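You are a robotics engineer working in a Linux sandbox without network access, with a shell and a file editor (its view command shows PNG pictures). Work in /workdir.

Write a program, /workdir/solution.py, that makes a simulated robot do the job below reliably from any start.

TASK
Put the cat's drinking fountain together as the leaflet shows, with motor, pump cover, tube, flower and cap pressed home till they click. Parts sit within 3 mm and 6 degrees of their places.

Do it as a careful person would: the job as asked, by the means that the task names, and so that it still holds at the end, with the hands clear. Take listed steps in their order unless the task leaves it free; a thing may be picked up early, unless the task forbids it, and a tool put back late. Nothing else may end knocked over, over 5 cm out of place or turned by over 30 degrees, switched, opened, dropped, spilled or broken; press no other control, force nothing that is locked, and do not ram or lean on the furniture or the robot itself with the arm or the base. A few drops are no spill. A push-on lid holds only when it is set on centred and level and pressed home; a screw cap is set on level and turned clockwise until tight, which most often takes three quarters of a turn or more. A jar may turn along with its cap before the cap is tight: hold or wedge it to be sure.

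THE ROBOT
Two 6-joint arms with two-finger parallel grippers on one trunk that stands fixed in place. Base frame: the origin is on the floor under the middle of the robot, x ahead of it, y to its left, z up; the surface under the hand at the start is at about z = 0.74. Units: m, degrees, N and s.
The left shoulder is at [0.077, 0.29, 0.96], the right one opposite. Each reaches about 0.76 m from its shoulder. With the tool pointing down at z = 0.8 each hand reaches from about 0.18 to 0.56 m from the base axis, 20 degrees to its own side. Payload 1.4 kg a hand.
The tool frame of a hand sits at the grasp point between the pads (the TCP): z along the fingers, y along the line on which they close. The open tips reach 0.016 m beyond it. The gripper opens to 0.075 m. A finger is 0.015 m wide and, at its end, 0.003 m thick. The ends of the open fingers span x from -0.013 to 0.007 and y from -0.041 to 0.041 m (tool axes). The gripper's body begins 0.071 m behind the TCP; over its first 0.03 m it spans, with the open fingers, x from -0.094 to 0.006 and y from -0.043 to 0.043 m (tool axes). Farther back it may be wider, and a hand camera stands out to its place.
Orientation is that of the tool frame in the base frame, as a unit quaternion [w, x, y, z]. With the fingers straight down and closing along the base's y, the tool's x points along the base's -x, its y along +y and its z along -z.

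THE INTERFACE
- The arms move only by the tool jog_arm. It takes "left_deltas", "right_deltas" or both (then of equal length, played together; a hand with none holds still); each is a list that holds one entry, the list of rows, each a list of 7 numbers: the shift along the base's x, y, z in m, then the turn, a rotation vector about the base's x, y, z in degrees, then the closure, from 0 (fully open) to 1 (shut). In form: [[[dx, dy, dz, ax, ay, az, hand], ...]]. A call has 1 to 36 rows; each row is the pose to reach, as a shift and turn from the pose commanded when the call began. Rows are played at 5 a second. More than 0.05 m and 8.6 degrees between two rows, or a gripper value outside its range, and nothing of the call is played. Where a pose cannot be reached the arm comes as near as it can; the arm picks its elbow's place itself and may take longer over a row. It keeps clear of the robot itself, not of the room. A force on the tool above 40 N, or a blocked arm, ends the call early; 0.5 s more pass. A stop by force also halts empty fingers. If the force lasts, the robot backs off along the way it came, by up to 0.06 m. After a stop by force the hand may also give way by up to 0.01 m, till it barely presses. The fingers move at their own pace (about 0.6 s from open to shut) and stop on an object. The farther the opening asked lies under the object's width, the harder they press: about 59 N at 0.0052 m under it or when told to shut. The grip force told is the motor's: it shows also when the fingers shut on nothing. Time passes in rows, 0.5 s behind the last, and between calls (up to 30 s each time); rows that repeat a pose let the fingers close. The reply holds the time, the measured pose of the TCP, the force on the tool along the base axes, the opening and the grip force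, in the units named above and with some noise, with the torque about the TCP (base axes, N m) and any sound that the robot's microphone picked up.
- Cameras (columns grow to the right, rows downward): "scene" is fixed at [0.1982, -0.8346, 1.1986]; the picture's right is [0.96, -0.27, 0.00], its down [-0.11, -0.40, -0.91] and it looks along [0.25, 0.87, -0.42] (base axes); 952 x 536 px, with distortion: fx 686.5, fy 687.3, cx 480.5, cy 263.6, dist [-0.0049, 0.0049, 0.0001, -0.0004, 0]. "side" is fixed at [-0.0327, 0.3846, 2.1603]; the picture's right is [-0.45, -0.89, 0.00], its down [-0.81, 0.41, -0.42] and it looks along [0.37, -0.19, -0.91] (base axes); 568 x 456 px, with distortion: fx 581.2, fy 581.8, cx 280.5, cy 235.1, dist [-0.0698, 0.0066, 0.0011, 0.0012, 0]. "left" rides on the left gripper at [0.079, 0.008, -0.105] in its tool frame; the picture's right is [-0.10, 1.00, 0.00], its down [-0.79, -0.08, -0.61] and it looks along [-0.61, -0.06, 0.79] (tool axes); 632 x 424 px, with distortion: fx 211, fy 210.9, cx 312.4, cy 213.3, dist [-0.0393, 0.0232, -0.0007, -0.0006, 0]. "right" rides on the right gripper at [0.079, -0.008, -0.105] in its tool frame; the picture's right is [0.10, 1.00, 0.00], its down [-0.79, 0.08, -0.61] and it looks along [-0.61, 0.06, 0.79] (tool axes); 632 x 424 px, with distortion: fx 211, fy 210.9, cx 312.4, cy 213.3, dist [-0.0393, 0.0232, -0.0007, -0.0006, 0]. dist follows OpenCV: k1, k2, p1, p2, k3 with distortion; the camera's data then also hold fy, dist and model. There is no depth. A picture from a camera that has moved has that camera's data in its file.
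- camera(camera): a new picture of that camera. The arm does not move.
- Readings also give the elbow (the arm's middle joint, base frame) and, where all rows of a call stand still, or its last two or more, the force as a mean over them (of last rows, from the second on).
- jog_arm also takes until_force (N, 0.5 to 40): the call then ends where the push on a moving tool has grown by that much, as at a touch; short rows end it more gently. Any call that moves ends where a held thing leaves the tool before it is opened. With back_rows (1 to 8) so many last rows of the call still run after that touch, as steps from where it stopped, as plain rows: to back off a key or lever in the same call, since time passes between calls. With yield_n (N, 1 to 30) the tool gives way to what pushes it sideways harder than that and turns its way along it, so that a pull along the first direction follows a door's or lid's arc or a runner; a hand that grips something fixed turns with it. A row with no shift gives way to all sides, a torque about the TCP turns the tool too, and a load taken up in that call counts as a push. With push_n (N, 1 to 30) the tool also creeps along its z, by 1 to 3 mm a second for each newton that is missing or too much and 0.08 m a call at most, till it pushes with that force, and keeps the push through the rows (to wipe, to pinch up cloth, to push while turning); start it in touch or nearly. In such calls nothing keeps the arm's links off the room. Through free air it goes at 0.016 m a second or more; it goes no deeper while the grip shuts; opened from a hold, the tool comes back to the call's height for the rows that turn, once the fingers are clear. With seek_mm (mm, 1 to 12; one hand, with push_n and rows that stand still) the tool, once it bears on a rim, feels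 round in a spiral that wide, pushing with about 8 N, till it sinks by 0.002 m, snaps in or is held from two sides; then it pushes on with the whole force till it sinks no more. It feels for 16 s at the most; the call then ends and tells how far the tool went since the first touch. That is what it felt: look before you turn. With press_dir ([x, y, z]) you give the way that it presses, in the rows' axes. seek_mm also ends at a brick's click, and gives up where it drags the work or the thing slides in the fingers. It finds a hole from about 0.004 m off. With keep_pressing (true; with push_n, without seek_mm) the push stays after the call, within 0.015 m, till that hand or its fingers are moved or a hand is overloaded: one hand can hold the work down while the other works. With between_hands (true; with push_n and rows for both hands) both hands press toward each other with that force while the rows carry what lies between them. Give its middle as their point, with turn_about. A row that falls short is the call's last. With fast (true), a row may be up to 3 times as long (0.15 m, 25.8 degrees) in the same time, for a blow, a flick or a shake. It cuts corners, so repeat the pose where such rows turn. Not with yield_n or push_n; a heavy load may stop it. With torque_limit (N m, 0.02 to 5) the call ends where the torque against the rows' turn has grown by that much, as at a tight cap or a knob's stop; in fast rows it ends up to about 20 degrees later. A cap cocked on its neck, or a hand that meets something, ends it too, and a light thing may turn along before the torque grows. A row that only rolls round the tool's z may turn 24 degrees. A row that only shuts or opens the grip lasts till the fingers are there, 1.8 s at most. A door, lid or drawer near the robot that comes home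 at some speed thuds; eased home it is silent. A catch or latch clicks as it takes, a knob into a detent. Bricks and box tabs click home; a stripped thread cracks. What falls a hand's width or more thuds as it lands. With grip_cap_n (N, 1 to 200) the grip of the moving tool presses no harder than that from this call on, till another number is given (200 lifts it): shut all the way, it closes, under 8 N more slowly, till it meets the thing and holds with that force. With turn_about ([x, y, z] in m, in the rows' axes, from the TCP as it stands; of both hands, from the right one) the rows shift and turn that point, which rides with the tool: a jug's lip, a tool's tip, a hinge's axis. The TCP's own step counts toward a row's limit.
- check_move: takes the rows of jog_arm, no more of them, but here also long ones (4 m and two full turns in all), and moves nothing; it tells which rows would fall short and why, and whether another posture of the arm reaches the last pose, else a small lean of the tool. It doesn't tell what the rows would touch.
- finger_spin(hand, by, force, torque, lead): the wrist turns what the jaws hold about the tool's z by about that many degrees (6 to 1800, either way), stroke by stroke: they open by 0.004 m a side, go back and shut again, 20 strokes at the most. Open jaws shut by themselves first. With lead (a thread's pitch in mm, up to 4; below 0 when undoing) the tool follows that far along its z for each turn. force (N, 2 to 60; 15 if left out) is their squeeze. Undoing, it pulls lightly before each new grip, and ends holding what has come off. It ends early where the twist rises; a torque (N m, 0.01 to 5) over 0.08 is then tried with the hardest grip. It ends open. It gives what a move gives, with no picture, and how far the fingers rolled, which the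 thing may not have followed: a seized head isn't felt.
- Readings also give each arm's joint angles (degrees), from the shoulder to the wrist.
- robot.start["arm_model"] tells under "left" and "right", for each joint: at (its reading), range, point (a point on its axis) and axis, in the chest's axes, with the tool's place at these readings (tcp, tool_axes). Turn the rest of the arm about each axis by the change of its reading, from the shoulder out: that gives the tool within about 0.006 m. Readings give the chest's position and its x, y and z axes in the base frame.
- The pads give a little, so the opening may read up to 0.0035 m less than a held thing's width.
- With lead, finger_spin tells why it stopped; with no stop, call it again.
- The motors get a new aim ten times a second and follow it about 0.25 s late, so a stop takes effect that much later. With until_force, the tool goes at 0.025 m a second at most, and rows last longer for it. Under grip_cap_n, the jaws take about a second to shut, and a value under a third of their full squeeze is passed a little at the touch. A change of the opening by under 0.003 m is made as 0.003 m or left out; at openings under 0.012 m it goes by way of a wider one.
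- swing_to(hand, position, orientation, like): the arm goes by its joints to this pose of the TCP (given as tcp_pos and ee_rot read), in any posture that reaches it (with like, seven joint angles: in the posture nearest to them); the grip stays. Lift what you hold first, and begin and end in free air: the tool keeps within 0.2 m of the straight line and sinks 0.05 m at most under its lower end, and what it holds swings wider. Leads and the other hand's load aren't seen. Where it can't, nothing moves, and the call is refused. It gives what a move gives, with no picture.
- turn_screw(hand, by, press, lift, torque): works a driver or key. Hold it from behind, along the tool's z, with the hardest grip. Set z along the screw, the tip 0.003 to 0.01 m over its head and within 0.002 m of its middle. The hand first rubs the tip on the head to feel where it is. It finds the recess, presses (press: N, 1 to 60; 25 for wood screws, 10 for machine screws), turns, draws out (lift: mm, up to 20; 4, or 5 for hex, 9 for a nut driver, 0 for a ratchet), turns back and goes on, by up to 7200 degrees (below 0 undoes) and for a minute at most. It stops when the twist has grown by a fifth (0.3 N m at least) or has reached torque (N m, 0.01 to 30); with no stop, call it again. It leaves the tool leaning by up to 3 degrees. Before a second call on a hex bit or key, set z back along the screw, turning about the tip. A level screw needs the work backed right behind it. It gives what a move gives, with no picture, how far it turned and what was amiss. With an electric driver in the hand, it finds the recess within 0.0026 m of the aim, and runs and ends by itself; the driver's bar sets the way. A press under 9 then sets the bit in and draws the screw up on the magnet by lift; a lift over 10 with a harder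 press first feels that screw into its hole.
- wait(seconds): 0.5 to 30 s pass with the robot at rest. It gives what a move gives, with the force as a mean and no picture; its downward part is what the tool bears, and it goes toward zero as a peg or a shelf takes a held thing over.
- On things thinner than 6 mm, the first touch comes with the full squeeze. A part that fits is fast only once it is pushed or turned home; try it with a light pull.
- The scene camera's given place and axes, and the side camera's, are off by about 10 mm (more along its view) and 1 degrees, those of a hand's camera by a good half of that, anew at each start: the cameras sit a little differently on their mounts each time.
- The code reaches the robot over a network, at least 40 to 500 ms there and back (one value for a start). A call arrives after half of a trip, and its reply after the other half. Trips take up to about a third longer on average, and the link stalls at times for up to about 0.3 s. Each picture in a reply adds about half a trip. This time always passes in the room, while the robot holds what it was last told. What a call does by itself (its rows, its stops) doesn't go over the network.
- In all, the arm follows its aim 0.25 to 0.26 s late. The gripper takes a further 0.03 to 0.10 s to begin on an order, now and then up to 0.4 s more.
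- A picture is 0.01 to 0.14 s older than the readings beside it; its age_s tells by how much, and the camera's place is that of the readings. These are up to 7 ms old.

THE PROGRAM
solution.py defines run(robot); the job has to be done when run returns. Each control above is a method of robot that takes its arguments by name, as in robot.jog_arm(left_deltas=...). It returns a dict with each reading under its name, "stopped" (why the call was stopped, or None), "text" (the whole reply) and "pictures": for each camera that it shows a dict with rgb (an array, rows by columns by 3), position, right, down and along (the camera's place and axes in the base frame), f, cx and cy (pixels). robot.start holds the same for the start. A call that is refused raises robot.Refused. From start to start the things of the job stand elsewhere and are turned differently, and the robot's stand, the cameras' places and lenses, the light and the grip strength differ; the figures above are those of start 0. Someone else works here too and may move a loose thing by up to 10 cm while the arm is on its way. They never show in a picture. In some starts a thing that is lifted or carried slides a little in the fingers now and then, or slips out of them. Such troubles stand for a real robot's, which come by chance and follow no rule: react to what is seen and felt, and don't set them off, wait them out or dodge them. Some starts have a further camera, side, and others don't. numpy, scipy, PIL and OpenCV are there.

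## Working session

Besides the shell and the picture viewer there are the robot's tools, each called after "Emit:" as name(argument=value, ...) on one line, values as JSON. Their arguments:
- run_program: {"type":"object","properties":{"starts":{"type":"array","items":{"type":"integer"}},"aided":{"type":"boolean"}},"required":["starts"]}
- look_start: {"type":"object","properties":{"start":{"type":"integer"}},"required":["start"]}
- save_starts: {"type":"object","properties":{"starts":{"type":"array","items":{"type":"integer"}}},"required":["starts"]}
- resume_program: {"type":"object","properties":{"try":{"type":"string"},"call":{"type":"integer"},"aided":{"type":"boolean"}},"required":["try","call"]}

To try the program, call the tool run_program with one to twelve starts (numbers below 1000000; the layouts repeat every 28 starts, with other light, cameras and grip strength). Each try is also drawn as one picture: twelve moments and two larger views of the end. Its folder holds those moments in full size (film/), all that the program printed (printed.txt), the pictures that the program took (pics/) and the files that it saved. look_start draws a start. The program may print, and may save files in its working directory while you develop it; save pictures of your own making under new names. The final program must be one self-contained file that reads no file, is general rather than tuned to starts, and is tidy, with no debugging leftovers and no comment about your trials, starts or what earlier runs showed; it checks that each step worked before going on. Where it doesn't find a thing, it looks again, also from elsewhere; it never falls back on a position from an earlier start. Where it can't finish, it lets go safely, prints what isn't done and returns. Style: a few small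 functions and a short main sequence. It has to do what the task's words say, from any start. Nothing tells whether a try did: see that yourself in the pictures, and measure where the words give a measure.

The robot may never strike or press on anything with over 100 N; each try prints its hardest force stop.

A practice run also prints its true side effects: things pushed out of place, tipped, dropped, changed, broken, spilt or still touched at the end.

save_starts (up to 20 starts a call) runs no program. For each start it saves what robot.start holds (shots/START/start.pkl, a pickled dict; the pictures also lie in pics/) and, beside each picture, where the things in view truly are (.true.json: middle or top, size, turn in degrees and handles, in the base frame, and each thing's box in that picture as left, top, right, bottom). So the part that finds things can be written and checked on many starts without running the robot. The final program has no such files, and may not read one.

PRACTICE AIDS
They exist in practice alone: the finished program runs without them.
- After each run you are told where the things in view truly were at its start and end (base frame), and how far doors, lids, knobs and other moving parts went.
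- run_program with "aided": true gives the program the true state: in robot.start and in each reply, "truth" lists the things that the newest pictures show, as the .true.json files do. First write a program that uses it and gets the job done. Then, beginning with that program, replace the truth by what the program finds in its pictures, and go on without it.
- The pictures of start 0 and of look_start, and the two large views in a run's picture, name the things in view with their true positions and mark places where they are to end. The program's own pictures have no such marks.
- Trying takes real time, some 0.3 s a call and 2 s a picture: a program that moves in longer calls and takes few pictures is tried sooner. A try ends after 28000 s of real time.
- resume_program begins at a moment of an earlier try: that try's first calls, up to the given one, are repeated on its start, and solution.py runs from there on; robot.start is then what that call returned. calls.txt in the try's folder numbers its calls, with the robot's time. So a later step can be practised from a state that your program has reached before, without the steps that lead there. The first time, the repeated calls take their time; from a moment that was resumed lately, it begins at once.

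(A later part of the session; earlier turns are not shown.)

```bash
cd /workdir; ls -la . src dev runs v | head -150; cat src/a_geometry.py src/b_parts.py
```

```text
.:
total 120
drwxr-xr-x  9 agent agent  4096 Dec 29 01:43 .
drwxr-xr-x 22 root  root   4096 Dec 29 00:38 ..
drwxr-xr-x  3 agent agent  4096 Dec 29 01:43 dev
-rw-r--r--  1 agent agent 71686 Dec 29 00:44 layouts.pkl
-rw-r--r--  1 agent agent   706 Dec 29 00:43 ov.py
-rw-r--r--  1 agent agent  2142 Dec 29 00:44 ov2.py
drwxr-xr-x  2 agent agent  4096 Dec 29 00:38 pics
drwxr-xr-x 10 agent agent  4096 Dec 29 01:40 runs
drwxr-xr-x 30 agent agent  4096 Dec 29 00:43 shots
-rw-r--r--  1 agent agent  2155 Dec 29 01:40 solution.py
drwxr-xr-x  2 agent agent  4096 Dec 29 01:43 src
drwxr-xr-x  3 agent agent  4096 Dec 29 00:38 start0
drwxr-xr-x  2 agent agent  4096 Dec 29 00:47 v

dev:
total 252756
drwxr-xr-x 3 agent agent     4096 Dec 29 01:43 .
drwxr-xr-x 9 agent agent     4096 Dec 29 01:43 ..
drwxr-xr-x 2 agent agent     4096 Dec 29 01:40 __pycache__
-rw-r--r-- 1 agent agent    67077 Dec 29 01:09 ba.pkl
-rw-r--r-- 1 agent agent 60163032 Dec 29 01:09 ba_im.pkl
-rw-r--r-- 1 agent agent      695 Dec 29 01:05 c1.py
-rw-r--r-- 1 agent agent     3671 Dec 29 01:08 c2.py
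-rw-r--r-- 1 agent agent      386 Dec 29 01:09 c3.py
-rw-r--r-- 1 agent agent 21838753 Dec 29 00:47 e1.pkl
-rw-r--r-- 1 agent agent 56148094 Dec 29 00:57 e2.pkl
-rw-r--r-- 1 agent agent 33443377 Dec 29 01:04 e3.pkl
-rw-r--r-- 1 agent agent 34879454 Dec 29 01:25 e4.pkl
-rw-r--r-- 1 agent agent 20510078 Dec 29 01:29 e5.pkl
-rw-r--r-- 1 agent agent 25215087 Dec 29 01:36 e6.pkl
-rw-r--r-- 1 agent agent  6424749 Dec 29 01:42 e7.pkl
-rw-r--r-- 1 agent agent     4343 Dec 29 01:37 f1.py
-rw-r--r-- 1 agent agent    21116 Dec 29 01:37 fing.pkl
-rw-r--r-- 1 agent agent      462 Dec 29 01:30 g1.py
-rw-r--r-- 1 agent agent      468 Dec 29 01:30 g2.py
-rw-r--r-- 1 agent agent      723 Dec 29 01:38 k2.py
-rw-r--r-- 1 agent agent     2379 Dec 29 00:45 kin.py
-rw-r--r-- 1 agent agent      258 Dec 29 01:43 lab.py
-rw-r--r-- 1 agent agent     8797 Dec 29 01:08 mod.py
-rw-r--r-- 1 agent agent     5314 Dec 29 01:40 rb.py
-rw-r--r-- 1 agent agent      792 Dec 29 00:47 sheet.py
-rw-r--r-- 1 agent agent      484 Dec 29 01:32 t1.py
-rw-r--r-- 1 agent agent     2871 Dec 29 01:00 vis.py

runs:
total 40
drwxr-xr-x 10 agent agent 4096 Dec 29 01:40 .
drwxr-xr-x  9 agent agent 4096 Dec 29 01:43 ..
drwxr-xr-x  4 agent agent 4096 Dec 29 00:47 003_start0
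drwxr-xr-x  4 agent agent 4096 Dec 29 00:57 004_start0
drwxr-xr-x  4 agent agent 4096 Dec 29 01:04 005_start1
drwxr-xr-x  4 agent agent 4096 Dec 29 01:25 006_start19
drwxr-xr-x  4 agent agent 4096 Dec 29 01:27 007_start19
drwxr-xr-x  4 agent agent 4096 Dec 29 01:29 008_start19
drwxr-xr-x  4 agent agent 4096 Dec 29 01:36 009_start19
drwxr-xr-x  4 agent agent 4096 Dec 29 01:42 010_start19

src:
total 24
drwxr-xr-x 2 agent agent 4096 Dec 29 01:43 .
drwxr-xr-x 9 agent agent 4096 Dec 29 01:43 ..
-rw-r--r-- 1 agent agent 2309 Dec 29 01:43 a_geometry.py
-rw-r--r-- 1 agent agent 9315 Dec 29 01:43 b_parts.py

v:
total 26636
drwxr-xr-x 2 agent agent    4096 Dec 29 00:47 .
drwxr-xr-x 9 agent agent    4096 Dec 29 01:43 ..
-rw-r--r-- 1 agent agent 1993499 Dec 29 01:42 a.png
-rw-r--r-- 1 agent agent 1409063 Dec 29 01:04 b.png
-rw-r--r-- 1 agent agent 4731416 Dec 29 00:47 c.png
-rw-r--r-- 1 agent agent  185460 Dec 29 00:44 lay.png
-rw-r--r-- 1 agent agent 4132863 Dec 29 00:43 sc0.png
-rw-r--r-- 1 agent agent 3982770 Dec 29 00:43 sc12.png
-rw-r--r-- 1 agent agent 4028421 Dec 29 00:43 sc18.png
-rw-r--r-- 1 agent agent 2605607 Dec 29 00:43 sc24.png
-rw-r--r-- 1 agent agent 4176594 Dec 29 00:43 sc6.png
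"""Put the cat's drinking fountain together, step by step as its leaflet shows.

The hand cameras find each part by colour and outline. The arms' readings are some millimetres
off, so every grasp and every insertion is aimed from pictures that show the part together with
the fingers or with its seat. Lengths are in millimetres and poses are 4 x 4 matrices.
"""
from collections import namedtuple
from dataclasses import dataclass

import cv2
import numpy as np
from numpy.linalg import inv, norm
from scipy import ndimage
from scipy.sparse.csgraph import dijkstra
from scipy.spatial.transform import Rotation

TABLE = 740.0


class Trouble(Exception):
    """A step did not work."""


# ---------------------------------------------------------------- poses

def shift(x=0.0, y=0.0, z=0.0):
    pose = np.eye(4)
    pose[:3, 3] = x, y, z
    return pose


def turn(axis, degrees):
    """The turn about an axis ('x', 'y' or 'z'), or one for each of many angles."""
    angle = np.radians(degrees)
    i, j = {'x': (1, 2), 'y': (2, 0), 'z': (0, 1)}[axis]
    pose = np.tile(np.eye(4), np.shape(angle) + (1, 1))
    pose[..., i, i] = pose[..., j, j] = np.cos(angle)
    pose[..., j, i], pose[..., i, j] = np.sin(angle), -np.sin(angle)
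    return pose


def twist(step, pivot):
    """The motion that turns about a pivot by step[3:] (a rotation vector, degrees), then shifts by step[:3]."""
    pose = shift(*(pivot + step[:3]))
    pose[:3, :3] = Rotation.from_rotvec(step[3:], degrees=True).as_matrix()
    return pose @ shift(*-pivot)


def step_between(start, end):
    """The shift and the turn (a rotation vector, degrees) that lead from one pose to another."""
    rotation = Rotation.from_matrix(end[:3, :3] @ start[:3, :3].T)
    return np.r_[end[:3, 3] - start[:3, 3], rotation.as_rotvec(degrees=True)]


def apply(pose, points):
    return points @ np.swapaxes(pose[..., :3, :3], -1, -2) + (pose[:3, 3] if pose.ndim == 2 else pose[..., None, :3, 3])


def unit(vectors):
    return vectors / (norm(vectors, axis=-1, keepdims=True) + 1e-12)


def angle_of(y, x):
    return np.degrees(np.arctan2(y, x))


def pointing(heading, lean):
    """The tool's orientation: fingers down, leaning forward along a heading, closing level."""
    return turn('z', heading) @ turn('y', 180.0 - np.asarray(lean))


# ---------------------------------------------------------------- the parts

# A solid is a ring or a square frame; a rim is an edge that shows in pictures. A rim's side is
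# +1 where the face inside it is the brighter one, -1 where the face outside is, else 0.
Solid = namedtuple('Solid', 'colour inner outer low high x y square', defaults=(0, 0, False))
Rim = namedtuple('Rim', 'radius height side x y shape', defaults=(0, 0, 0, 'round'))


@dataclass(frozen=True, eq=False)
class Kind:
    name: str
    solids: list
    rims: list
    width: float = 0        # across the place where it is gripped
    grip: float = 0         # height of that place
    mouth: float = 0        # height of its foot over the table when it meets its seat
    home: float = 0         # the same when it is home
    seats: tuple = ((0, 0),)
    clicks: bool = False

    @property
    def radius(self):
        return max(solid.outer for solid in self.solids)

    @property
    def height(self):
        return max(solid.high for solid in self.solids)

    @property
    def square(self):
        return self.solids[0].square


CORNERS = ((38, 38), (-38, 38), (-38, -38), (38, -38))
BASIN = Kind(
    'basin',
    [Solid('teal', 75.8, 79.5, 0, 69.5, square=True), Solid('teal', 0, 79.5, 0, 8, square=True),
     Solid('teal', 20.6, 24.5, 7, 14.3), Solid('teal', 14.9, 17.9, 7, 16.3, 50), Solid('teal', 0, 2.9, 7, 48, -50)],
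    [Rim(79.5, 1, shape='square'), Rim(77.3, 68, shape='bead'), Rim(21, 12.7, -1), Rim(24.5, 14, 1),
     Rim(24.5, 8, -1), Rim(20.6, 8, 1), Rim(14.9, 16.3, -1, 50), Rim(17.9, 16.3, 1, 50), Rim(17.9, 8, -1, 50),
     Rim(14.9, 8, 1, 50), Rim(2.9, 48, 1, -50)],
    width=4, grip=58)
MOTOR = Kind(
    'motor', [Solid('black', 6.9, 20, 0, 24), Solid('black', 6.9, 16.5, 23, 30)],
    [Rim(19.8, .7), Rim(20, 24), Rim(16.5, 29.5), Rim(6.9, 29.5, -1)],
    width=40, grip=21, mouth=14.5, home=8, clicks=True)
ROTOR = Kind(
    'rotor', [Solid('white', 0, 11.5, 16.5, 29), Solid('black', 0, 6, 0, 17)],
    [Rim(6, 0), Rim(11.5, 16.5, 1), Rim(11.5, 29, 1, shape='blades')],
    width=23, grip=28, mouth=38, home=20.5)
COVER = Kind(
    'pump cover', [Solid('grey', 0, 20, 0, 22), Solid('grey', 3.2, 6, 21, 34)],
    [Rim(20, .3), Rim(19.8, 22), Rim(6, 22.3, -1), Rim(5.7, 33.4), Rim(3.2, 34, -1)],
    width=40, grip=16, mouth=49.5, home=32, clicks=True)
SLEEVE = Kind(
    'sleeve', [Solid('blue', 20.6, 28, 0, 32)],
    [Rim(28, .4), Rim(27.8, 32), Rim(20.6, 32, -1)],
    width=56, grip=25, mouth=54, home=14.8)
TUBE = Kind(
    'tube', [Solid('white', 6.3, 9, 2, 76), Solid('white', 6.3, 14, 0, 3)],
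    [Rim(14, 0), Rim(14, 3), Rim(9, 75.3), Rim(6.3, 76), Rim(7.2, 0)],
    width=18, grip=58, mouth=66, home=54, clicks=True)
CARTRIDGE = Kind(
    'cartridge', [Solid('beige', 0, 14, 0, 42)],
    [Rim(14, 1), Rim(13.7, 41.5)],
    width=28, grip=37, mouth=16.3, home=8, seats=((50, 0),))
FLOAT = Kind(
    'float', [Solid('red', 3.6, 12.9, 0, 18)],
    [Rim(12.8, 0), Rim(12.9, 18), Rim(3.6, 18, -1)],
    width=26, grip=14, mouth=48, home=8, seats=((-50, 0),))
HOLDER = Kind(
    'filter holder',
    [Solid('white', 70.5, 75.4, 0, 18, square=True), Solid('white', 75, 80, 6, 9, square=True),
     Solid('white', 0, 75, 0, 3, square=True), Solid('white', 10, 14, 2, 26.6)]
    + [Solid('white', 21.6, 24.5, 2, 7, x, y) for x, y in CORNERS],
    [Rim(80, 9, shape='square'), Rim(75.4, 18, 1, shape='square'), Rim(70.5, 18, -1, shape='square'),
     Rim(10, 26.6, -1), Rim(14, 26.6, 1), Rim(14, 3, -1)]
    + [Rim(radius, 7, side, x, y) for x, y in CORNERS for radius, side in ((21.6, -1), (24.5, 1))],
    width=28, grip=20, mouth=130, home=64)
FILTER = Kind(
    'filter', [Solid('white', 0, 17.8, 15, 16.7), Solid('green', 0, 20.6, 0, 16.6)],
    [Rim(20.6, .8), Rim(20.6, 16.6), Rim(17.8, 16.7, 1)],
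    width=42, grip=14.5, mouth=71, home=67, seats=CORNERS)
DISH = Kind(
    'dish',
    [Solid('steel', 78, 80, 0, 21, square=True), Solid('steel', 0, 80, 0, 17.7, square=True),
     Solid('steel', 10, 14, 17, 35)],
    [Rim(80, 21, shape='square'), Rim(78, 21, shape='square'), Rim(80, 0, shape='square'),
     Rim(10, 35.3, -1), Rim(14, 35), Rim(14, 17.8)],
    width=28, grip=30, mouth=115, home=74)
FLOWER = Kind(
    'flower', [Solid('white', 0, 26.5, 15, 18.6), Solid('white', 0, 13.3, 0, 16), Solid('white', 0, 5.35, 18, 26.7)],
    [Rim(28, 18.6, shape='petals'), Rim(5.35, 26.7), Rim(5.35, 18.8, -1), Rim(13.3, 0)],
    width=54, grip=17, mouth=130, home=115, clicks=True)
CAP = Kind(
    'cap', [Solid('yellow', 0, 11, 0, 15.5)],
    [Rim(11, 0), Rim(10.8, 15.2)],
    width=22, grip=12.5, mouth=142, home=134, clicks=True)
STEPS = [MOTOR, ROTOR, COVER, SLEEVE, TUBE, CARTRIDGE, FLOAT, HOLDER] + [FILTER] * 4 + [DISH, FLOWER, CAP]


@dataclass(eq=False)
class Thing:
    kind: Kind
    pose: np.ndarray        # of the middle of its foot, z along its axis

    @property
    def middle(self):
        return apply(self.pose, np.array([0, 0, self.kind.height / 2]))


def spread(solid, flat):
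    """How far points (x, y) lie from a solid's axis, in its own sense: round or square."""
    x, y = flat[..., 0] - solid.x, flat[..., 1] - solid.y
    return np.maximum(abs(x), abs(y)) if solid.square else np.hypot(x, y)


def hits(solid, points, eye, slack):
    """Which lines of sight from the points to the eye pass through the solid, shrunk by slack."""
    way = eye - points
    way = np.where(abs(way) < 1e-6, 1e-6, way)
    reach = solid.outer - slack
    a = ([solid.x - reach, solid.y - reach, solid.low + slack] - points) / way
    b = ([solid.x + reach, solid.y + reach, solid.high - slack] - points) / way
    first, last = np.maximum(np.minimum(a, b).max(1), 0), np.minimum(np.maximum(a, b).min(1), 1)
    nearest = (([solid.x, solid.y] - points[:, :2]) * way[:, :2]).sum(1) / (way[:, :2] ** 2).sum(1)
    at_first, at_last, at_nearest = (spread(solid, points + way * t[:, None])
                                     for t in (first, last, np.clip(nearest, first, last)))
    inside_hole = np.maximum(at_first, at_last) < solid.inner + slack if solid.inner else False
    return (last > first) & (solid.square | (at_nearest < reach)) & ~np.asarray(inside_hole)


def rim_points(rim, eye):
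    """Points along a rim with their outward directions."""
    radius, spacing = rim.radius, 2.5
    if rim.shape in ('square', 'bead'):
        along = np.arange(10 - radius, radius - 9, 2 * spacing)
        outward, sides = np.tile([1.0, 0, 0], (len(along), 1)), 4
        points = np.c_[np.full(len(along), radius), along, 0 * along]
    elif rim.shape == 'petals':
        arc = np.radians(np.arange(-40, 41, 16))
        outward, sides = np.c_[np.cos(arc), np.sin(arc), 0 * arc], 8
        points = 10 * outward + [radius - 10, 0, 0]
    elif rim.shape == 'blades':
        along, face = np.tile([5.5, 7, 8.5, 10], 2), np.repeat([1.0, -1], 4)
        outward, sides = np.c_[0 * face, face, 0 * face], 8
        points = np.c_[along, .7 * face, 0 * face]
    else:
        outward, sides = np.array([[1.0, 0, 0]]), max(12, int(2 * np.pi * radius / spacing))
        points = radius * outward
    turns = turn('z', np.arange(sides) * 360 / sides)
    points = apply(turns, points).reshape(-1, 3) + [rim.x, rim.y, rim.height]
    outward = apply(turns, outward).reshape(-1, 3)
    along = np.cross([0, 0, 1], outward)
    if rim.shape == 'bead':
        upward = unit(np.cross(along, eye - points))
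        points = points + 1.8 * upward * np.sign(upward[:, 2:])
    return points, along, outward, np.full(len(points), rim.side)


def flank_points(solid, eye):
    """Points along the two lines where a round solid's wall turns away from the eye."""
    toward = eye[:2] - [solid.x, solid.y]
    heights = np.arange(solid.low + 2.5, solid.high - 1, 1.8)
    if solid.square or norm(toward) < 1.2 * solid.outer or len(heights) < 4:
        heights = heights[:0]
    spread_by = np.arccos(min(1, solid.outer / (norm(toward) + 1e-9)))
    arc = np.repeat(np.arctan2(toward[1], toward[0]) + np.array([spread_by, -spread_by]), len(heights))
    outward = np.c_[np.cos(arc), np.sin(arc), 0 * arc]
    points = solid.outer * outward + np.c_[solid.x + 0 * arc, solid.y + 0 * arc, np.tile(heights, 2)]
    return points, 0 * points + [0, 0, 1], outward, 0 * arc


def edge_points(thing, eye):
    """A thing's edges as seen from the eye: points, directions along and outward, bright sides."""
    eye = apply(inv(thing.pose), eye)
    pieces = ([rim_points(rim, eye) for rim in thing.kind.rims]
              + [flank_points(solid, eye) for solid in thing.kind.solids])
    points, along, outward, side = map(np.concatenate, zip(*pieces))
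    axes = thing.pose[:3, :3].T
    return apply(thing.pose, points), along @ axes, outward @ axes, side


def hidden(points, eye, things, owner=None):
    """Which points the things hide from the eye."""
    behind = np.zeros(len(points), bool)
    rays = unit(points - eye)
    for thing in things:
        near = norm(np.cross(rays, thing.middle - eye), axis=1) < 1.5 * thing.kind.radius + thing.kind.height / 2
        if near.any():
            frame = inv(thing.pose)
            for solid in thing.kind.solids:
                behind[near] |= hits(solid, apply(frame, points[near]), apply(frame, eye), .6 if thing is owner else -.5)
    return behind
```

```bash
cd /workdir; cat dev/lab.py dev/kin.py dev/rb.py dev/vis.py dev/mod.py
```

```text
# offline helpers
import sys,glob,pickle,types,numpy as np,cv2
def build():
    src=''.join(open(f).read() for f in sorted(glob.glob('/workdir/src/[a-z]_*.py')))
    open('/workdir/dev/fountain.py','w').write(src);return src
if __name__=='__main__': build()
import numpy as np
from scipy.spatial.transform import Rotation as Rot
SIDE={'left':1.0,'right':-1.0}
RANGE=np.array([[-148,173],[-88,118],[2,175],[-88,88],[2,178],[-118,118]],float)
L1,L2,BEND,L4,L6=0.264,0.2522,13.77,0.074,0.1663
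def quat2R(q): return Rot.from_quat([q[1],q[2],q[3],q[0]]).as_matrix()
def R2quat(R):
    x,y,z,w=Rot.from_matrix(R).as_quat(); return [w,x,y,z]
def rx(a): return Rot.from_euler('x',a,degrees=True).as_matrix()
def ry(a): return Rot.from_euler('y',a,degrees=True).as_matrix()
def rz(a): return Rot.from_euler('z',a,degrees=True).as_matrix()
DOWN=np.diag([-1.,1,-1])
def tool(yaw,tilt,roll=0):
    return rz(yaw)@ry(-tilt)@DOWN@rz(roll)
def fk(hand,q):
    s=SIDE[hand]
    R=rz(-s*q[0]); p=np.array([.06,.3*s,.96])+R@[.02,0,0]
    p=p+R@ry(q[1])@[0,0,L1]
    p=p+R@ry(q[1]+q[2]-BEND)@[0,0,L2]
    R=R@ry(q[1]+q[2]+q[3])
    p=p+R@[0,0,L4]
    R=R@rx(-s*(q[4]-90))@rz(-s*q[5])
    return p+R@[.044,0,L6],R
def ik(hand,p,R):
    s=SIDE[hand]
    w=np.asarray(p)-L6*R[:,2]-.044*R[:,0]-[.06,.3*s,.96]
    az=np.degrees(np.arctan2(w[1],w[0]))
    M=rz(-az)@R
    pit=np.degrees(np.arctan2(M[0,2],M[2,2]))%360
    r=np.hypot(w[0],w[1])-.02-L4*np.sin(np.radians(pit)); h=w[2]-L4*np.cos(np.radians(pit))
    c=(r*r+h*h-L1*L1-L2*L2)/(2*L1*L2)
    if abs(c)>1: return None
    e=np.arccos(c)
    q2=np.degrees(np.arctan2(r,h)-np.arctan2(L2*np.sin(e),L1+L2*np.cos(e)))
    q3=np.degrees(e)+BEND
    N=ry(-pit)@M
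    q5=90-s*np.degrees(np.arctan2(-N[1,2],N[2,2]))
    q6=-s*np.degrees(np.arctan2(-N[0,1],N[0,0]))
    return np.array([-s*az,q2,q3,pit-q2-q3,q5,q6])
def ok(q,m=2): return q is not None and bool(np.all(q>RANGE[:,0]+m) and np.all(q<RANGE[:,1]-m))
if __name__=='__main__':
    import pickle
    for i in range(0,28,4):
        s=pickle.load(open(f'/workdir/shots/{i}/start.pkl','rb'))
        for h in SIDE:
            q=np.delete(s[h+'_joint angles'],2); p,R=fk(h,q)
            print(h,q,np.round(1000*(p-s[h+'_tcp_pos']),1),np.round(Rot.from_matrix(R.T@quat2R(s[h+'_ee_rot'])).as_rotvec(degrees=True),2),np.round(ik(h,s[h+'_tcp_pos'],quat2R(s[h+'_ee_rot']))-q,2))
    for z in (.755,.78,.82,.86,.9,.95,1.0):
        o=[]
        for t in (0,10,20,30,40,50,60):
            rs=[r for r in np.arange(.1,.8,.005) if ok(ik('left',[.06+r,.3,z],tool(0,t)),1)]
            o.append('%d:%.2f-%.3f'%(t,min(rs),max(rs)) if rs else '')
        print(z,o)
import numpy as np,pickle,time,os
from kin import *
class Bot:
    def __init__(s,robot):
        s.r=robot; s.log=[]; s.last=robot.start; s.n=0
        s.cmd={h:(np.array(robot.start[h+'_tcp_pos']),quat2R(robot.start[h+'_ee_rot'])) for h in SIDE}
        s.grip={h:0. if robot.start[h+'_width']>.07 else 1. for h in SIDE}
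        s.rec('start',{},robot.start)
    def rec(s,name,kw,o,tag=None):
        s.log.append(dict(name=name,kw=kw,o=o,tag=tag,cmd=dict(s.cmd)))
    def save(s,name):
        pickle.dump(s.log,open('/workdir/dev/'+name+'.pkl','wb'))
    def call(s,name,tag=None,**kw):
        t=time.time()
        o=getattr(s.r,name)(**kw); 
        if 'left_tcp_pos' in o: s.last=o
        s.rec(name,kw,o,tag); s.log[-1]['dt']=time.time()-t
        return o
    def pose(s,h): return np.array(s.last[h+'_tcp_pos']),quat2R(s.last[h+'_ee_rot'])
    def go(s,h,p,R,grip=None,step=.03,rstep=7,hold=2,**kw):
        p=np.array(p,float)
        if grip is not None: s.grip[h]=grip
        while True:
            p0,R0=s.cmd[h]; d=p-p0; w=Rot.from_matrix(R@R0.T).as_rotvec(degrees=True)
            n=max(1,int(np.ceil(max(np.linalg.norm(d)/step,np.linalg.norm(w)/rstep))))
            m=min(n,36-hold)
            rows=[[*(d*k/n),*(w*k/n),s.grip[h]] for k in range(1,m+1)]
            rows+=[rows[-1]]*hold
            s.cmd[h]=(p0+d*m/n,Rot.from_rotvec(w*m/n,degrees=True).as_matrix()@R0)
            o=s.call('jog_arm',**{h+'_deltas':[[[float(v) for v in r] for r in rows]]},**kw)
            if 'now the measured' in o['text'] or 'out of reach' in o['text']: s.cmd[h]=s.pose(h);print('RESYNC',extra(o))
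            if m==n or o['stopped']: return o
    def pic(s,c,tag=None): return s.call('camera',tag,camera=c)
def az(h,p): return np.degrees(np.arctan2(p[1]-.3*SIDE[h],p[0]-.06))
def frame(z,x):
    z=np.array(z,float);z/=np.linalg.norm(z);x=np.array(x,float);x=x-z*(x@z);x/=np.linalg.norm(x)
    return np.stack([x,np.cross(z,x),z],1)
def tilt_for(h,p,z=.86):
    for t in range(10,55,5):
        if ok(ik(h,[p[0],p[1],z],tool(az(h,p),t))): return t
def pick(b,h,xy,z,w,roll=0,t=None,H=.87,f=25):
    t=tilt_for(h,xy) if t is None else t; R=rz(roll)@tool(az(h,xy),t)
    g=1-min(.075,w+.024)/.075
    b.go(h,[*xy,H],R,g); 
    b.go(h,[*xy,z+.03],R); b.pic(h)
    b.go(h,[*xy,z],R,step=.01); b.pic(h)
    o=b.go(h,[*xy,z],R,1,hold=4,grip_cap_n=f)
    print('pick',xy,t,'w',o[h+'_width'],o[h+'_grip_force'],o[h+'_tcp_pos'],o[h+'_ft_force'],o['stopped'])
    o=b.go(h,[*xy,H],R); b.pic(h)
    print('   lifted',o[h+'_width'],o[h+'_tcp_pos'],o[h+'_mean force'],o['stopped'])
    return t
def put(b,h,xy,z,t,w,roll=0,H=.87):
    R=rz(roll)@tool(az(h,xy),t)
    b.go(h,[*xy,H],R);b.go(h,[*xy,z+.012],R)
    o=b.go(h,[*xy,z-.001],R,step=.005)
    b.go(h,[*xy,z-.001],R,1-min(.075,w+.024)/.075,hold=3)
    b.go(h,[*xy,H],R)

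def find(b,name,near=None):
    ts=[t for t in b.last['truth'] if t['name']==name]
    return min(ts,key=lambda t:np.hypot(*(np.array(t['centre'][:2])-near))) if near is not None else ts[0]
def extra(o): return [l for l in o['text'].split('\n') if not l.startswith(('left_','right_','chest','time_s','stops so','left joints','right joints'))]
def show(b,h,name,xy,tag):
    o=b.last;t=find(b,name,xy)
    print('  %-8s #%d'%(tag,len(b.log)-1),'tcp',o[h+'_tcp_pos'],'tcp-cmd',np.round(1000*(np.array(o[h+'_tcp_pos'])-b.cmd[h][0]),1),'F',o.get(h+'_mean force',o[h+'_ft_force']),'w',o[h+'_width'],'| off',np.round(1000*(np.array(t['centre'][:2])-xy)),'foot',t['foot_top_z'],'tilt',t['tilt'],'yaw',t['yaw'],extra(o))
def press(b,h,name,xy,fmax=33,step=.003):
    p,R=b.cmd[h];p=p.copy()
    for k in range(16):
        p[2]-=step;o=b.go(h,p,R,hold=2);show(b,h,name,xy,'press')
        if 'snap' in o['text'] or o['stopped'] or o[h+'_mean force'][2]>fmax: return 'snap' in o['text']
def align(b,h,name,xy,R,zhover,off=(0,0),gaps=(.03,.004,.004)):
    for gap in gaps:
        c=find(b,name,xy); p=b.cmd[h][0]+[*(xy+off-c['centre'][:2]),zhover+gap-c['foot_top_z'][0]]
        if np.linalg.norm(p-b.cmd[h][0])>.2: raise RuntimeError
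        b.go(h,p,R,step=.015); b.pic(h,name); show(b,h,name,xy,'hover')
def G(w): return 1-min(.075,w)/.075
def grab(b,h,name,xy,ztip,w,t,yaw=None,f=25,H=.9,extra=.02):
    c=np.array(find(b,name,xy)['centre'][:2]);R=tool(az(h,c) if yaw is None else yaw,t)
    p=np.array([*c,.74+ztip+.003])-R@[0,0,.009]+[0,0,.007]
    b.go(h,[*b.cmd[h][0][:2],max(H,b.cmd[h][0][2])],b.cmd[h][1]);b.go(h,[*p[:2],H],R,G(w+extra));b.pic(h,name)
    b.go(h,p+[0,0,.03],R);b.pic(h,name);b.go(h,p,R,step=.01);b.pic(h,name)
    b.go(h,p,R,1,hold=5,grip_cap_n=f);show(b,h,name,c,'grab');b.go(h,[*p[:2],H],R);b.pic(h,name);show(b,h,name,c,'lift')
def seat(b,h,name,xy,t,w,zh,zs,fmax,yaw=None,H=.9,extra=.012,off=(0,0)):
    R=tool(az(h,xy) if yaw is None else yaw,t)
    b.go(h,[*b.cmd[h][0][:2],H],b.cmd[h][1]); b.go(h,[*xy,H],R);b.pic(h,name)
    align(b,h,name,xy,R,zh,off,gaps=(.02,.004,.004))
    p=b.cmd[h][0]+[0,0,zs-find(b,name,xy)['foot_top_z'][0]]
    b.go(h,p+[0,0,.003],R,step=.004,hold=3); show(b,h,name,xy,'down')
    s=press(b,h,name,xy,fmax);b.pic(h,name)
    p=b.cmd[h][0].copy();p[2]=b.pose(h)[0][2]
    b.go(h,p,R);b.go(h,p,R,G(w+extra),hold=3);show(b,h,name,xy,'open');b.go(h,p+[0,0,.04],R,step=.015);b.pic(h,name)
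    b.go(h,[*p[:2],H],R);show(b,h,name,xy,'up')
import numpy as np,cv2,pickle
from scipy.spatial.transform import Rotation as Rot
from scipy.optimize import least_squares
from kin import *
def T(R=np.eye(3),p=(0,0,0)):
    M=np.eye(4);M[:3,:3]=R;M[:3,3]=p;return M
def ap(M,P): return P@M[:3,:3].T+M[:3,3]
inv=np.linalg.inv
def dT(x): return T(Rot.from_rotvec(x[3:6]).as_matrix(),x[:3])
def lg(M): return np.r_[M[:3,3],Rot.from_matrix(M[:3,:3]).as_rotvec()]
def fmt(M):
    x=lg(M);return '[%6.1f %6.1f %6.1f | %5.2f %5.2f %5.2f]'%(*(x[:3]*1000),*np.degrees(x[3:]))
class View:
    def __init__(s,d):
        s.rgb=np.asarray(d['rgb']);s.f=np.array([d['f'],d.get('fy',d['f'])]);s.c=np.array([d['cx'],d['cy']]);s.k=np.array(d.get('dist',[0]*5),float)
        R=np.array([d['right'],d['down'],d['along']],float).T
        s.T=T(Rot.from_matrix(R).as_matrix(),d['position'])
        s.im=cv2.GaussianBlur(np.log(s.rgb.astype(np.float32)+12),(0,0),.7)
    def proj(s,P):
        z=np.maximum(P[...,2],1e-3);x=P[...,0]/z;y=P[...,1]/z;r=x*x+y*y;k=s.k
        g=1+k[0]*r+k[1]*r*r
        return np.stack([x*g+2*k[2]*x*y+k[3]*(r+2*x*x),y*g+k[2]*(r+2*y*y)+2*k[3]*x*y],-1)*s.f+s.c
    def ray(s,uv):
        K=np.array([[s.f[0],0,s.c[0]],[0,s.f[1],s.c[1]],[0,0,1]])
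        xy=cv2.undistortPointsIter(np.array(uv,float).reshape(-1,1,2),K,s.k,None,None,(3,30,1e-6))[:,0]
        return np.c_[xy,np.ones(len(xy))]
    def samp(s,uv,im=None):
        return cv2.remap(s.im if im is None else im,uv[...,0].astype(np.float32),uv[...,1].astype(np.float32),cv2.INTER_CUBIC,borderMode=cv2.BORDER_REPLICATE)
def zoom(v,box,sc,pts=(),gain=1.0,grid=0):
    x0,y0,x1,y1=[int(a) for a in box]
    im=cv2.warpAffine(v.rgb[...,::-1],np.array([[sc,0,-sc*x0],[0,sc,-sc*y0]],float),(int((x1-x0)*sc),int((y1-y0)*sc)),flags=cv2.INTER_CUBIC)
    im=(255*(im/255.)**(1/gain)).astype(np.uint8)
    if grid:
        for x in range(-(-x0//grid)*grid,x1,grid):
            cv2.line(im,(int((x-x0)*sc),0),(int((x-x0)*sc),8),(0,255,255));cv2.putText(im,str(x),(int((x-x0)*sc)-10,20),0,.35,(0,255,255))
            for y in range(-(-y0//grid)*grid,y1,grid): cv2.circle(im,(int((x-x0)*sc),int((y-y0)*sc)),1,(0,255,255),-1)
        for y in range(-(-y0//grid)*grid,y1,grid):
            cv2.putText(im,str(y),(2,int((y-y0)*sc)+4),0,.35,(0,255,255))
    for uv,c in pts:
        for u in uv: cv2.circle(im,tuple(np.round(np.clip((u-[x0,y0])*sc*16,-1e6,1e6)).astype(int)),20,c,-1,cv2.LINE_AA,4)
    return im
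def load(name):
    L=pickle.load(open('/workdir/dev/'+name+'.pkl','rb'));out=[];last=None
    for e in L:
        o=e['o']
        if 'left_tcp_pos' in o:last=o
        for c,d in o['pictures'].items():
            v=View(d);v.cam=c;v.o=last;v.truth=o.get('truth');v.tag=e['tag'];out.append(v)
            if c in SIDE: v.tool=T(quat2R(last[c+'_ee_rot']),last[c+'_tcp_pos']);v.w=last[c+'_width'];v.q=np.delete(last[c+'_joint angles'],2)
    return out
from vis import *
# solids: (ri,ro,z0,z1,cx,cy,square) mm ; edges: (kind,r,z,z1,cx,cy)
def ring(ri,ro,z0,z1,cx=0,cy=0,sq=0): return (ri,ro,z0,z1,cx,cy,sq)
def O(r,z,cx=0,cy=0,p=0): return ['o',r,z,z,cx,cy,p]
def S(r,z,p=0,k='s'): return [k,r,z,z,0,0,p]
def V_(r,z0,z1,cx=0,cy=0): return ['v',r,z0,z1,cx,cy,0]
Q=[(37,37),(-37,37),(-37,-37),(37,-37)]
RHO=1.8
M={
'pump motor':([ring(6.9,20,0,24),ring(6.9,16.5,24,30)],[O(19.8,.7),O(20,24),O(16.5,29.3),O(6.9,29.2,p=-1),V_(20,1,24)]),
'pump rotor':([ring(0,6,0,16.5),ring(0,11.5,16.5,29)],[O(6,0),V_(6,0,16),O(11.5,16.5,p=1),['b',11.5,29,29,0,0,1]]),
'pump cover':([ring(0,20,0,22.5),ring(3,6,22,34)],[O(20,0.3),O(19.8,22),V_(20,0,22),O(6,22.6,p=-1),V_(6,23,33),O(5.7,33.2),O(3.2,34.3,p=-1)]),
'pump sleeve':([ring(20.6,28,0,32)],[O(28,.4),O(27.8,32),O(20.6,32,p=-1),V_(28,0,32)]),
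'riser tube':([ring(6.3,14,0,3),ring(6.3,9,3,76)],[O(14,0),O(14,3),V_(9,3,75),O(9,75.3),O(6.3,76),O(7.2,0)]),
'mineral cartridge':([ring(0,14,0,42)],[O(14,1),O(13.7,41.5),V_(14,1,42)]),
'level float':([ring(3.6,13,0,18)],[O(12.8,0),O(12.9,18),O(3.6,18,p=-1),V_(12.9,0,18)]),
'carbon filter':([ring(0,20.7,0,16.5)],[O(20.6,.8),O(20.7,16.6),O(17.9,16.8,p=1),V_(20.6,1.5,16)]),
'flower spout':([ring(0,13.3,0,15),ring(0,25,15,19),ring(0,5.3,19,27)],[['f',28,18.8,18.8,0,0,0],O(5.4,26.7),O(5.3,19,p=-1),V_(5.3,19,27)]),
'bubbler cap':([ring(0,11,0,15.5)],[O(11,0),O(10.8,15.2),V_(11,0,15)]),
'fountain basin':([ring(76,80,0,69.5,sq=1),ring(0,80,0,4,sq=1),ring(20.5,24.5,3,12),ring(15,18,3,16,49,0),ring(0,3,3,46,-52,0)],
   [S(79.5,1),S(78,68,k='r'),O(21,12,p=-1),O(24.3,12,p=1),O(15,16,49,0,-1),O(18,16,49,0,1),O(24.3,4,p=-1),O(20.5,4,p=1),V_(3,4,45,-52,0),O(3,46,-52,0,1),O(18,4,49,0,-1),O(15,4,49,0,1)]),
'filter holder':([ring(70.5,75.5,0,14.5,sq=1),ring(75,80,6,8,sq=1),ring(0,75,0,3,sq=1),ring(10,14,3,27)]+[ring(21.5,24.5,3,7,*q) for q in Q],
   [S(80.2,8),S(75.5,14.5,1),S(70.5,14.5,-1),O(10,26.7,p=-1),O(14,26.6,p=1),V_(14,3,27),O(14,3,p=-1)]+[O(21.5,7,*q,-1) for q in Q]+[O(24.5,7,*q,1) for q in Q]),
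'drinking dish':([ring(78,80,0,21,sq=1),ring(0,80,0,17.8,sq=1),ring(10,14,17,35)],[S(80,21),S(78,21),S(80,0),O(10,35.5,p=-1),O(14,35),V_(14,18,35),O(14,17.9)]),
}
def blocked(P,eye,solids,eps=.6):
    D=eye-P; L=np.linalg.norm(D,axis=1); D=D/L[:,None]; dz=np.where(abs(D[:,2])<1e-6,1e-6,D[:,2])
    hit=np.zeros(len(P),bool)
    for ri,ro,z0,z1,cx,cy,sq in solids:
        a=(z0+eps-P[:,2])/dz;b=(z1-eps-P[:,2])/dz
        t0=np.maximum(np.minimum(a,b),0);t1=np.minimum(np.maximum(a,b),L)
        p=P[:,:2]-[cx,cy];d=D[:,:2]
        if sq:
            d=np.where(abs(d)<1e-6,1e-6,d);a=(-ro+eps-p)/d;b=(ro-eps-p)/d
            t0=np.maximum(t0,np.minimum(a,b).max(1));t1=np.minimum(t1,np.maximum(a,b).min(1))
            far=np.maximum(abs(p+d*t0[:,None]).max(1),abs(p+d*t1[:,None]).max(1));near=0
        else:
            nr=lambda t:np.linalg.norm(p+d*t[:,None],axis=1)
            far=np.maximum(nr(t0),nr(t1));near=nr(np.clip(-(p*d).sum(1)/((d*d).sum(1)+1e-12),t0,np.maximum(t0,t1)))
        hit|=(t1>t0)&(near<ro-eps)&((far>ri+eps)|(ri==0))
    return hit
def curves(edges,eye,sp=2.5):
    out=[]
    for k,(kind,r,z0,z1,cx,cy,pol) in enumerate(edges):
        if kind in 'of':
            a=np.linspace(0,2*np.pi,max(12,int(2*np.pi*r/sp)),endpoint=False)
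            rad=np.c_[np.cos(a),np.sin(a),0*a];tg=np.c_[-np.sin(a),np.cos(a),0*a];P=rad*r+[cx,cy,z0]
            if kind=='f':
                b=np.radians(np.arange(-40,41,16));c=np.repeat(np.arange(8)*np.pi/4,len(b));b=np.tile(b,8)+c
                rad=np.c_[np.cos(b),np.sin(b),0*b];tg=np.c_[-np.sin(b),np.cos(b),0*b];P=(r-10)*np.c_[np.cos(c),np.sin(c),0*c]+10*rad+[0,0,z0]
        elif kind in 'sr':
            u=np.arange(-r+10,r-9,sp*1.6);P=[];tg=[];rad=[]
            for n in ([1,0,0],[0,1,0],[-1,0,0],[0,-1,0]):
                n=np.array(n,float);t=np.cross([0,0,1],n);P.append(n*r+u[:,None]*t+[0,0,z0]);tg.append(t+0*u[:,None]);rad.append(n+0*u[:,None])
            P,tg,rad=map(np.vstack,(P,tg,rad))
            if kind=='r':
                m=np.cross(tg,eye-P);m*=np.sign(m[:,2:])/np.linalg.norm(m,axis=1)[:,None];P=P+RHO*m
        elif kind=='b':
            a=np.repeat(np.arange(8)*np.pi/4,8);u=np.tile([5.5,7,8.5,10,5.5,7,8.5,10],8);sg=np.tile([1]*4+[-1]*4,8)
            tg=np.c_[np.cos(a),np.sin(a),0*a];rad=np.c_[-np.sin(a),np.cos(a),0*a]*sg[:,None];P=tg*u[:,None]+rad*(r-10.8)+[0,0,z0]
        elif kind=='v':
            d=eye[:2]-[cx,cy];D=np.hypot(*d)
            if D<=r*1.2: continue
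            z=np.arange(z0+1.5,z1-1,sp*.7);a=np.repeat(np.arctan2(d[1],d[0])+np.array([1,-1])*np.arccos(r/D),len(z))
            rad=np.c_[np.cos(a),np.sin(a),0*a];P=rad*r+np.c_[cx+0*a,cy+0*a,np.tile(z,2)];tg=np.tile([0,0,1.],(len(a),1))
        out.append((P,tg,rad,np.full(len(P),k)))
    return [np.concatenate(a) for a in zip(*out)]
FING=np.array([[3,0,16],[3,3,16],[6,12,-25],[6,22,-57],[6,22,-68],[6,0,-68],[-3,0,16],[-94,0,-68],[-94,8,-68]])*1e-3
def gmask(v,mount=None):
    Mi=inv(v.T)@v.tool if mount is None else inv(mount)
    m=np.zeros(v.rgb.shape[:2],np.uint8)
    for s in(1,-1):
        P=(FING+[0,v.w/2,0])*[1,s,1]
        cv2.fillConvexPoly(m,cv2.convexHull(np.round(v.proj(ap(Mi,P))).astype(np.int32)),1)
    P=np.array([[x,y,z] for x in(.008,-.09) for y in(-.05,.05) for z in(-.064,-.11)])
    cv2.fillConvexPoly(m,cv2.convexHull(np.round(v.proj(ap(Mi,P))).astype(np.int32)),1)
    return cv2.dilate(m,np.ones((13,13),np.uint8))
def truth_T(t):
    if t['name']=='riser tube' and t['tilt']>45:
        R=rz(t['yaw'])@ry(t['tilt'])
    else: R=rz(t['yaw'])
    return T(R,np.array(t['centre'])-R[:,2]*t['size'][2]/2 if t['tilt'] else [*t['centre'][:2],t['foot_top_z'][0]])
def visible(v,Tc,objs,i,mask):
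    name,To=objs[i];eye=ap(inv(To),Tc[:3,3])*1000
    P,tg,rad,k=curves(M[name][1],eye)
    C=inv(Tc)@To;Pc=ap(C,P/1000);uv=v.proj(Pc);H,W=v.rgb.shape[:2]
    g=(Pc[:,2]>.02)&(abs(Pc[:,0])<1.7*Pc[:,2])&(abs(Pc[:,1])<1.3*Pc[:,2])&(uv[:,0]>4)&(uv[:,0]<W-5)&(uv[:,1]>4)&(uv[:,1]<H-5)
    if mask is not None: g[g]=mask[uv[g,1].astype(int),uv[g,0].astype(int)]==0
    for n2,T2 in objs:
        if g.any():
            X=inv(T2)@To;g[g]=~blocked(ap(X,P[g]/1000)*1000,ap(inv(T2),Tc[:3,3])*1000,M[n2][0],.6 if T2 is To else -1)
    t=v.proj(ap(C,(P+tg*.1)/1000))-uv;t/=np.linalg.norm(t,axis=1)[:,None]+1e-12
    n=np.c_[t[:,1],-t[:,0]];n*=np.sign(((v.proj(ap(C,(P+rad*.1)/1000))-uv)*n).sum(1)+1e-12)[:,None]
    v.pol=np.array([e[6] for e in M[name][1]])[k][g]
    return P[g],rad[g],k[g],uv[g],n[g],v.pol
def prep(v):
    a=v.rgb.astype(np.float32)
    v.im=cv2.GaussianBlur(a/a.mean(),(0,0),.6)
def search(v,uv,n,reach,pol):
    t=np.arange(-reach-1,reach+1.01,.5);tg=np.c_[-n[:,1],n[:,0]]
    pr=sum(v.samp(uv[:,None]+n[:,None]*t[None,:,None]+k*tg[:,None]) for k in(-1,0,1))/3
    d=pr[:,2:]-pr[:,:-2];lum=d.mean(2);g=np.sqrt(lum**2+4*((d-lum[...,None])**2).mean(2));t=t[1:-1]
    g=g*(lum*pol[:,None]<=0)
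    pk=(g[:,1:-1]>=g[:,:-2])&(g[:,1:-1]>=g[:,2:])
    sc=np.where(pk,np.minimum(g[:,1:-1],.15)*np.exp(-.5*(t[1:-1]/(.7*reach))**2),0);j=sc.argmax(1)+1;r=np.arange(len(uv))
    a,b,c=g[r,j-1],g[r,j],g[r,j+1]
    off=t[j]+.25*(a-c)/np.minimum(a-2*b+c,-1e-9)
    w=np.clip((b-.012)/.05,0,1)*(sc.max(1)>0)
    return np.where(w>0,off,0),w
def coarse(v,Tc,objs,mask,R=30):
    d=[visible(v,Tc,objs,i,mask) for i in range(len(objs))]
    uv=np.vstack([a[3] for a in d]);n=np.vstack([a[4] for a in d]);ray=v.ray(uv)
    im=cv2.GaussianBlur(v.im,(0,0),1.2);gx=cv2.Sobel(im,5,1,0)/8;gy=cv2.Sobel(im,5,0,1)/8
    s=np.random.default_rng(0).permutation(len(uv))[:400];ray=ray[s];n=n[s]
    best=np.zeros(3)
    for rng,st in((7,.7),(1,.25)):
        g=np.arange(-rng,rng+.01,st);G=np.stack(np.meshgrid(g,g,g),-1).reshape(-1,3)+best
        Rm=Rot.from_rotvec(G,degrees=True).as_matrix()
        u=v.proj(np.einsum('kji,nj->kni',Rm,ray)).astype(np.float32)
        f=lambda I:cv2.remap(I,u[...,0],u[...,1],cv2.INTER_LINEAR)
        a=np.linalg.norm(f(gx)*n[None,:,:1]+f(gy)*n[None,:,1:],axis=2);b=np.linalg.norm(f(gx)*n[None,:,1:]-f(gy)*n[None,:,:1],axis=2)
        best=G[(np.minimum(a,.08)-.7*np.minimum(b,.08)).sum(1).argmax()]
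    return Tc@T(Rot.from_rotvec(best,degrees=True).as_matrix())
def fitcam(v,Tc,objs,mask,reaches=(6,5,4,3,2,2)):
    for reach in reaches:
        d=[visible(v,Tc,objs,i,mask) for i in range(len(objs))]
        P=np.vstack([ap(o[1],a[0]/1000) for a,o in zip(d,objs)]);uv=np.vstack([a[3] for a in d]);n=np.vstack([a[4] for a in d])
        off,w=search(v,uv,n,reach,np.concatenate([a[5] for a in d]));m=uv+n*off[:,None]
        f=lambda x:w*((v.proj(ap(inv(Tc@dT(x)),P))-m)*n).sum(1)
        r=least_squares(f,np.zeros(6),loss='cauchy',f_scale=reach/4,x_scale=[.001]*3+[.005]*3,max_nfev=10);Tc=Tc@dT(r.x)
    return Tc,uv,m[w>0],r.fun[w>.5]
```

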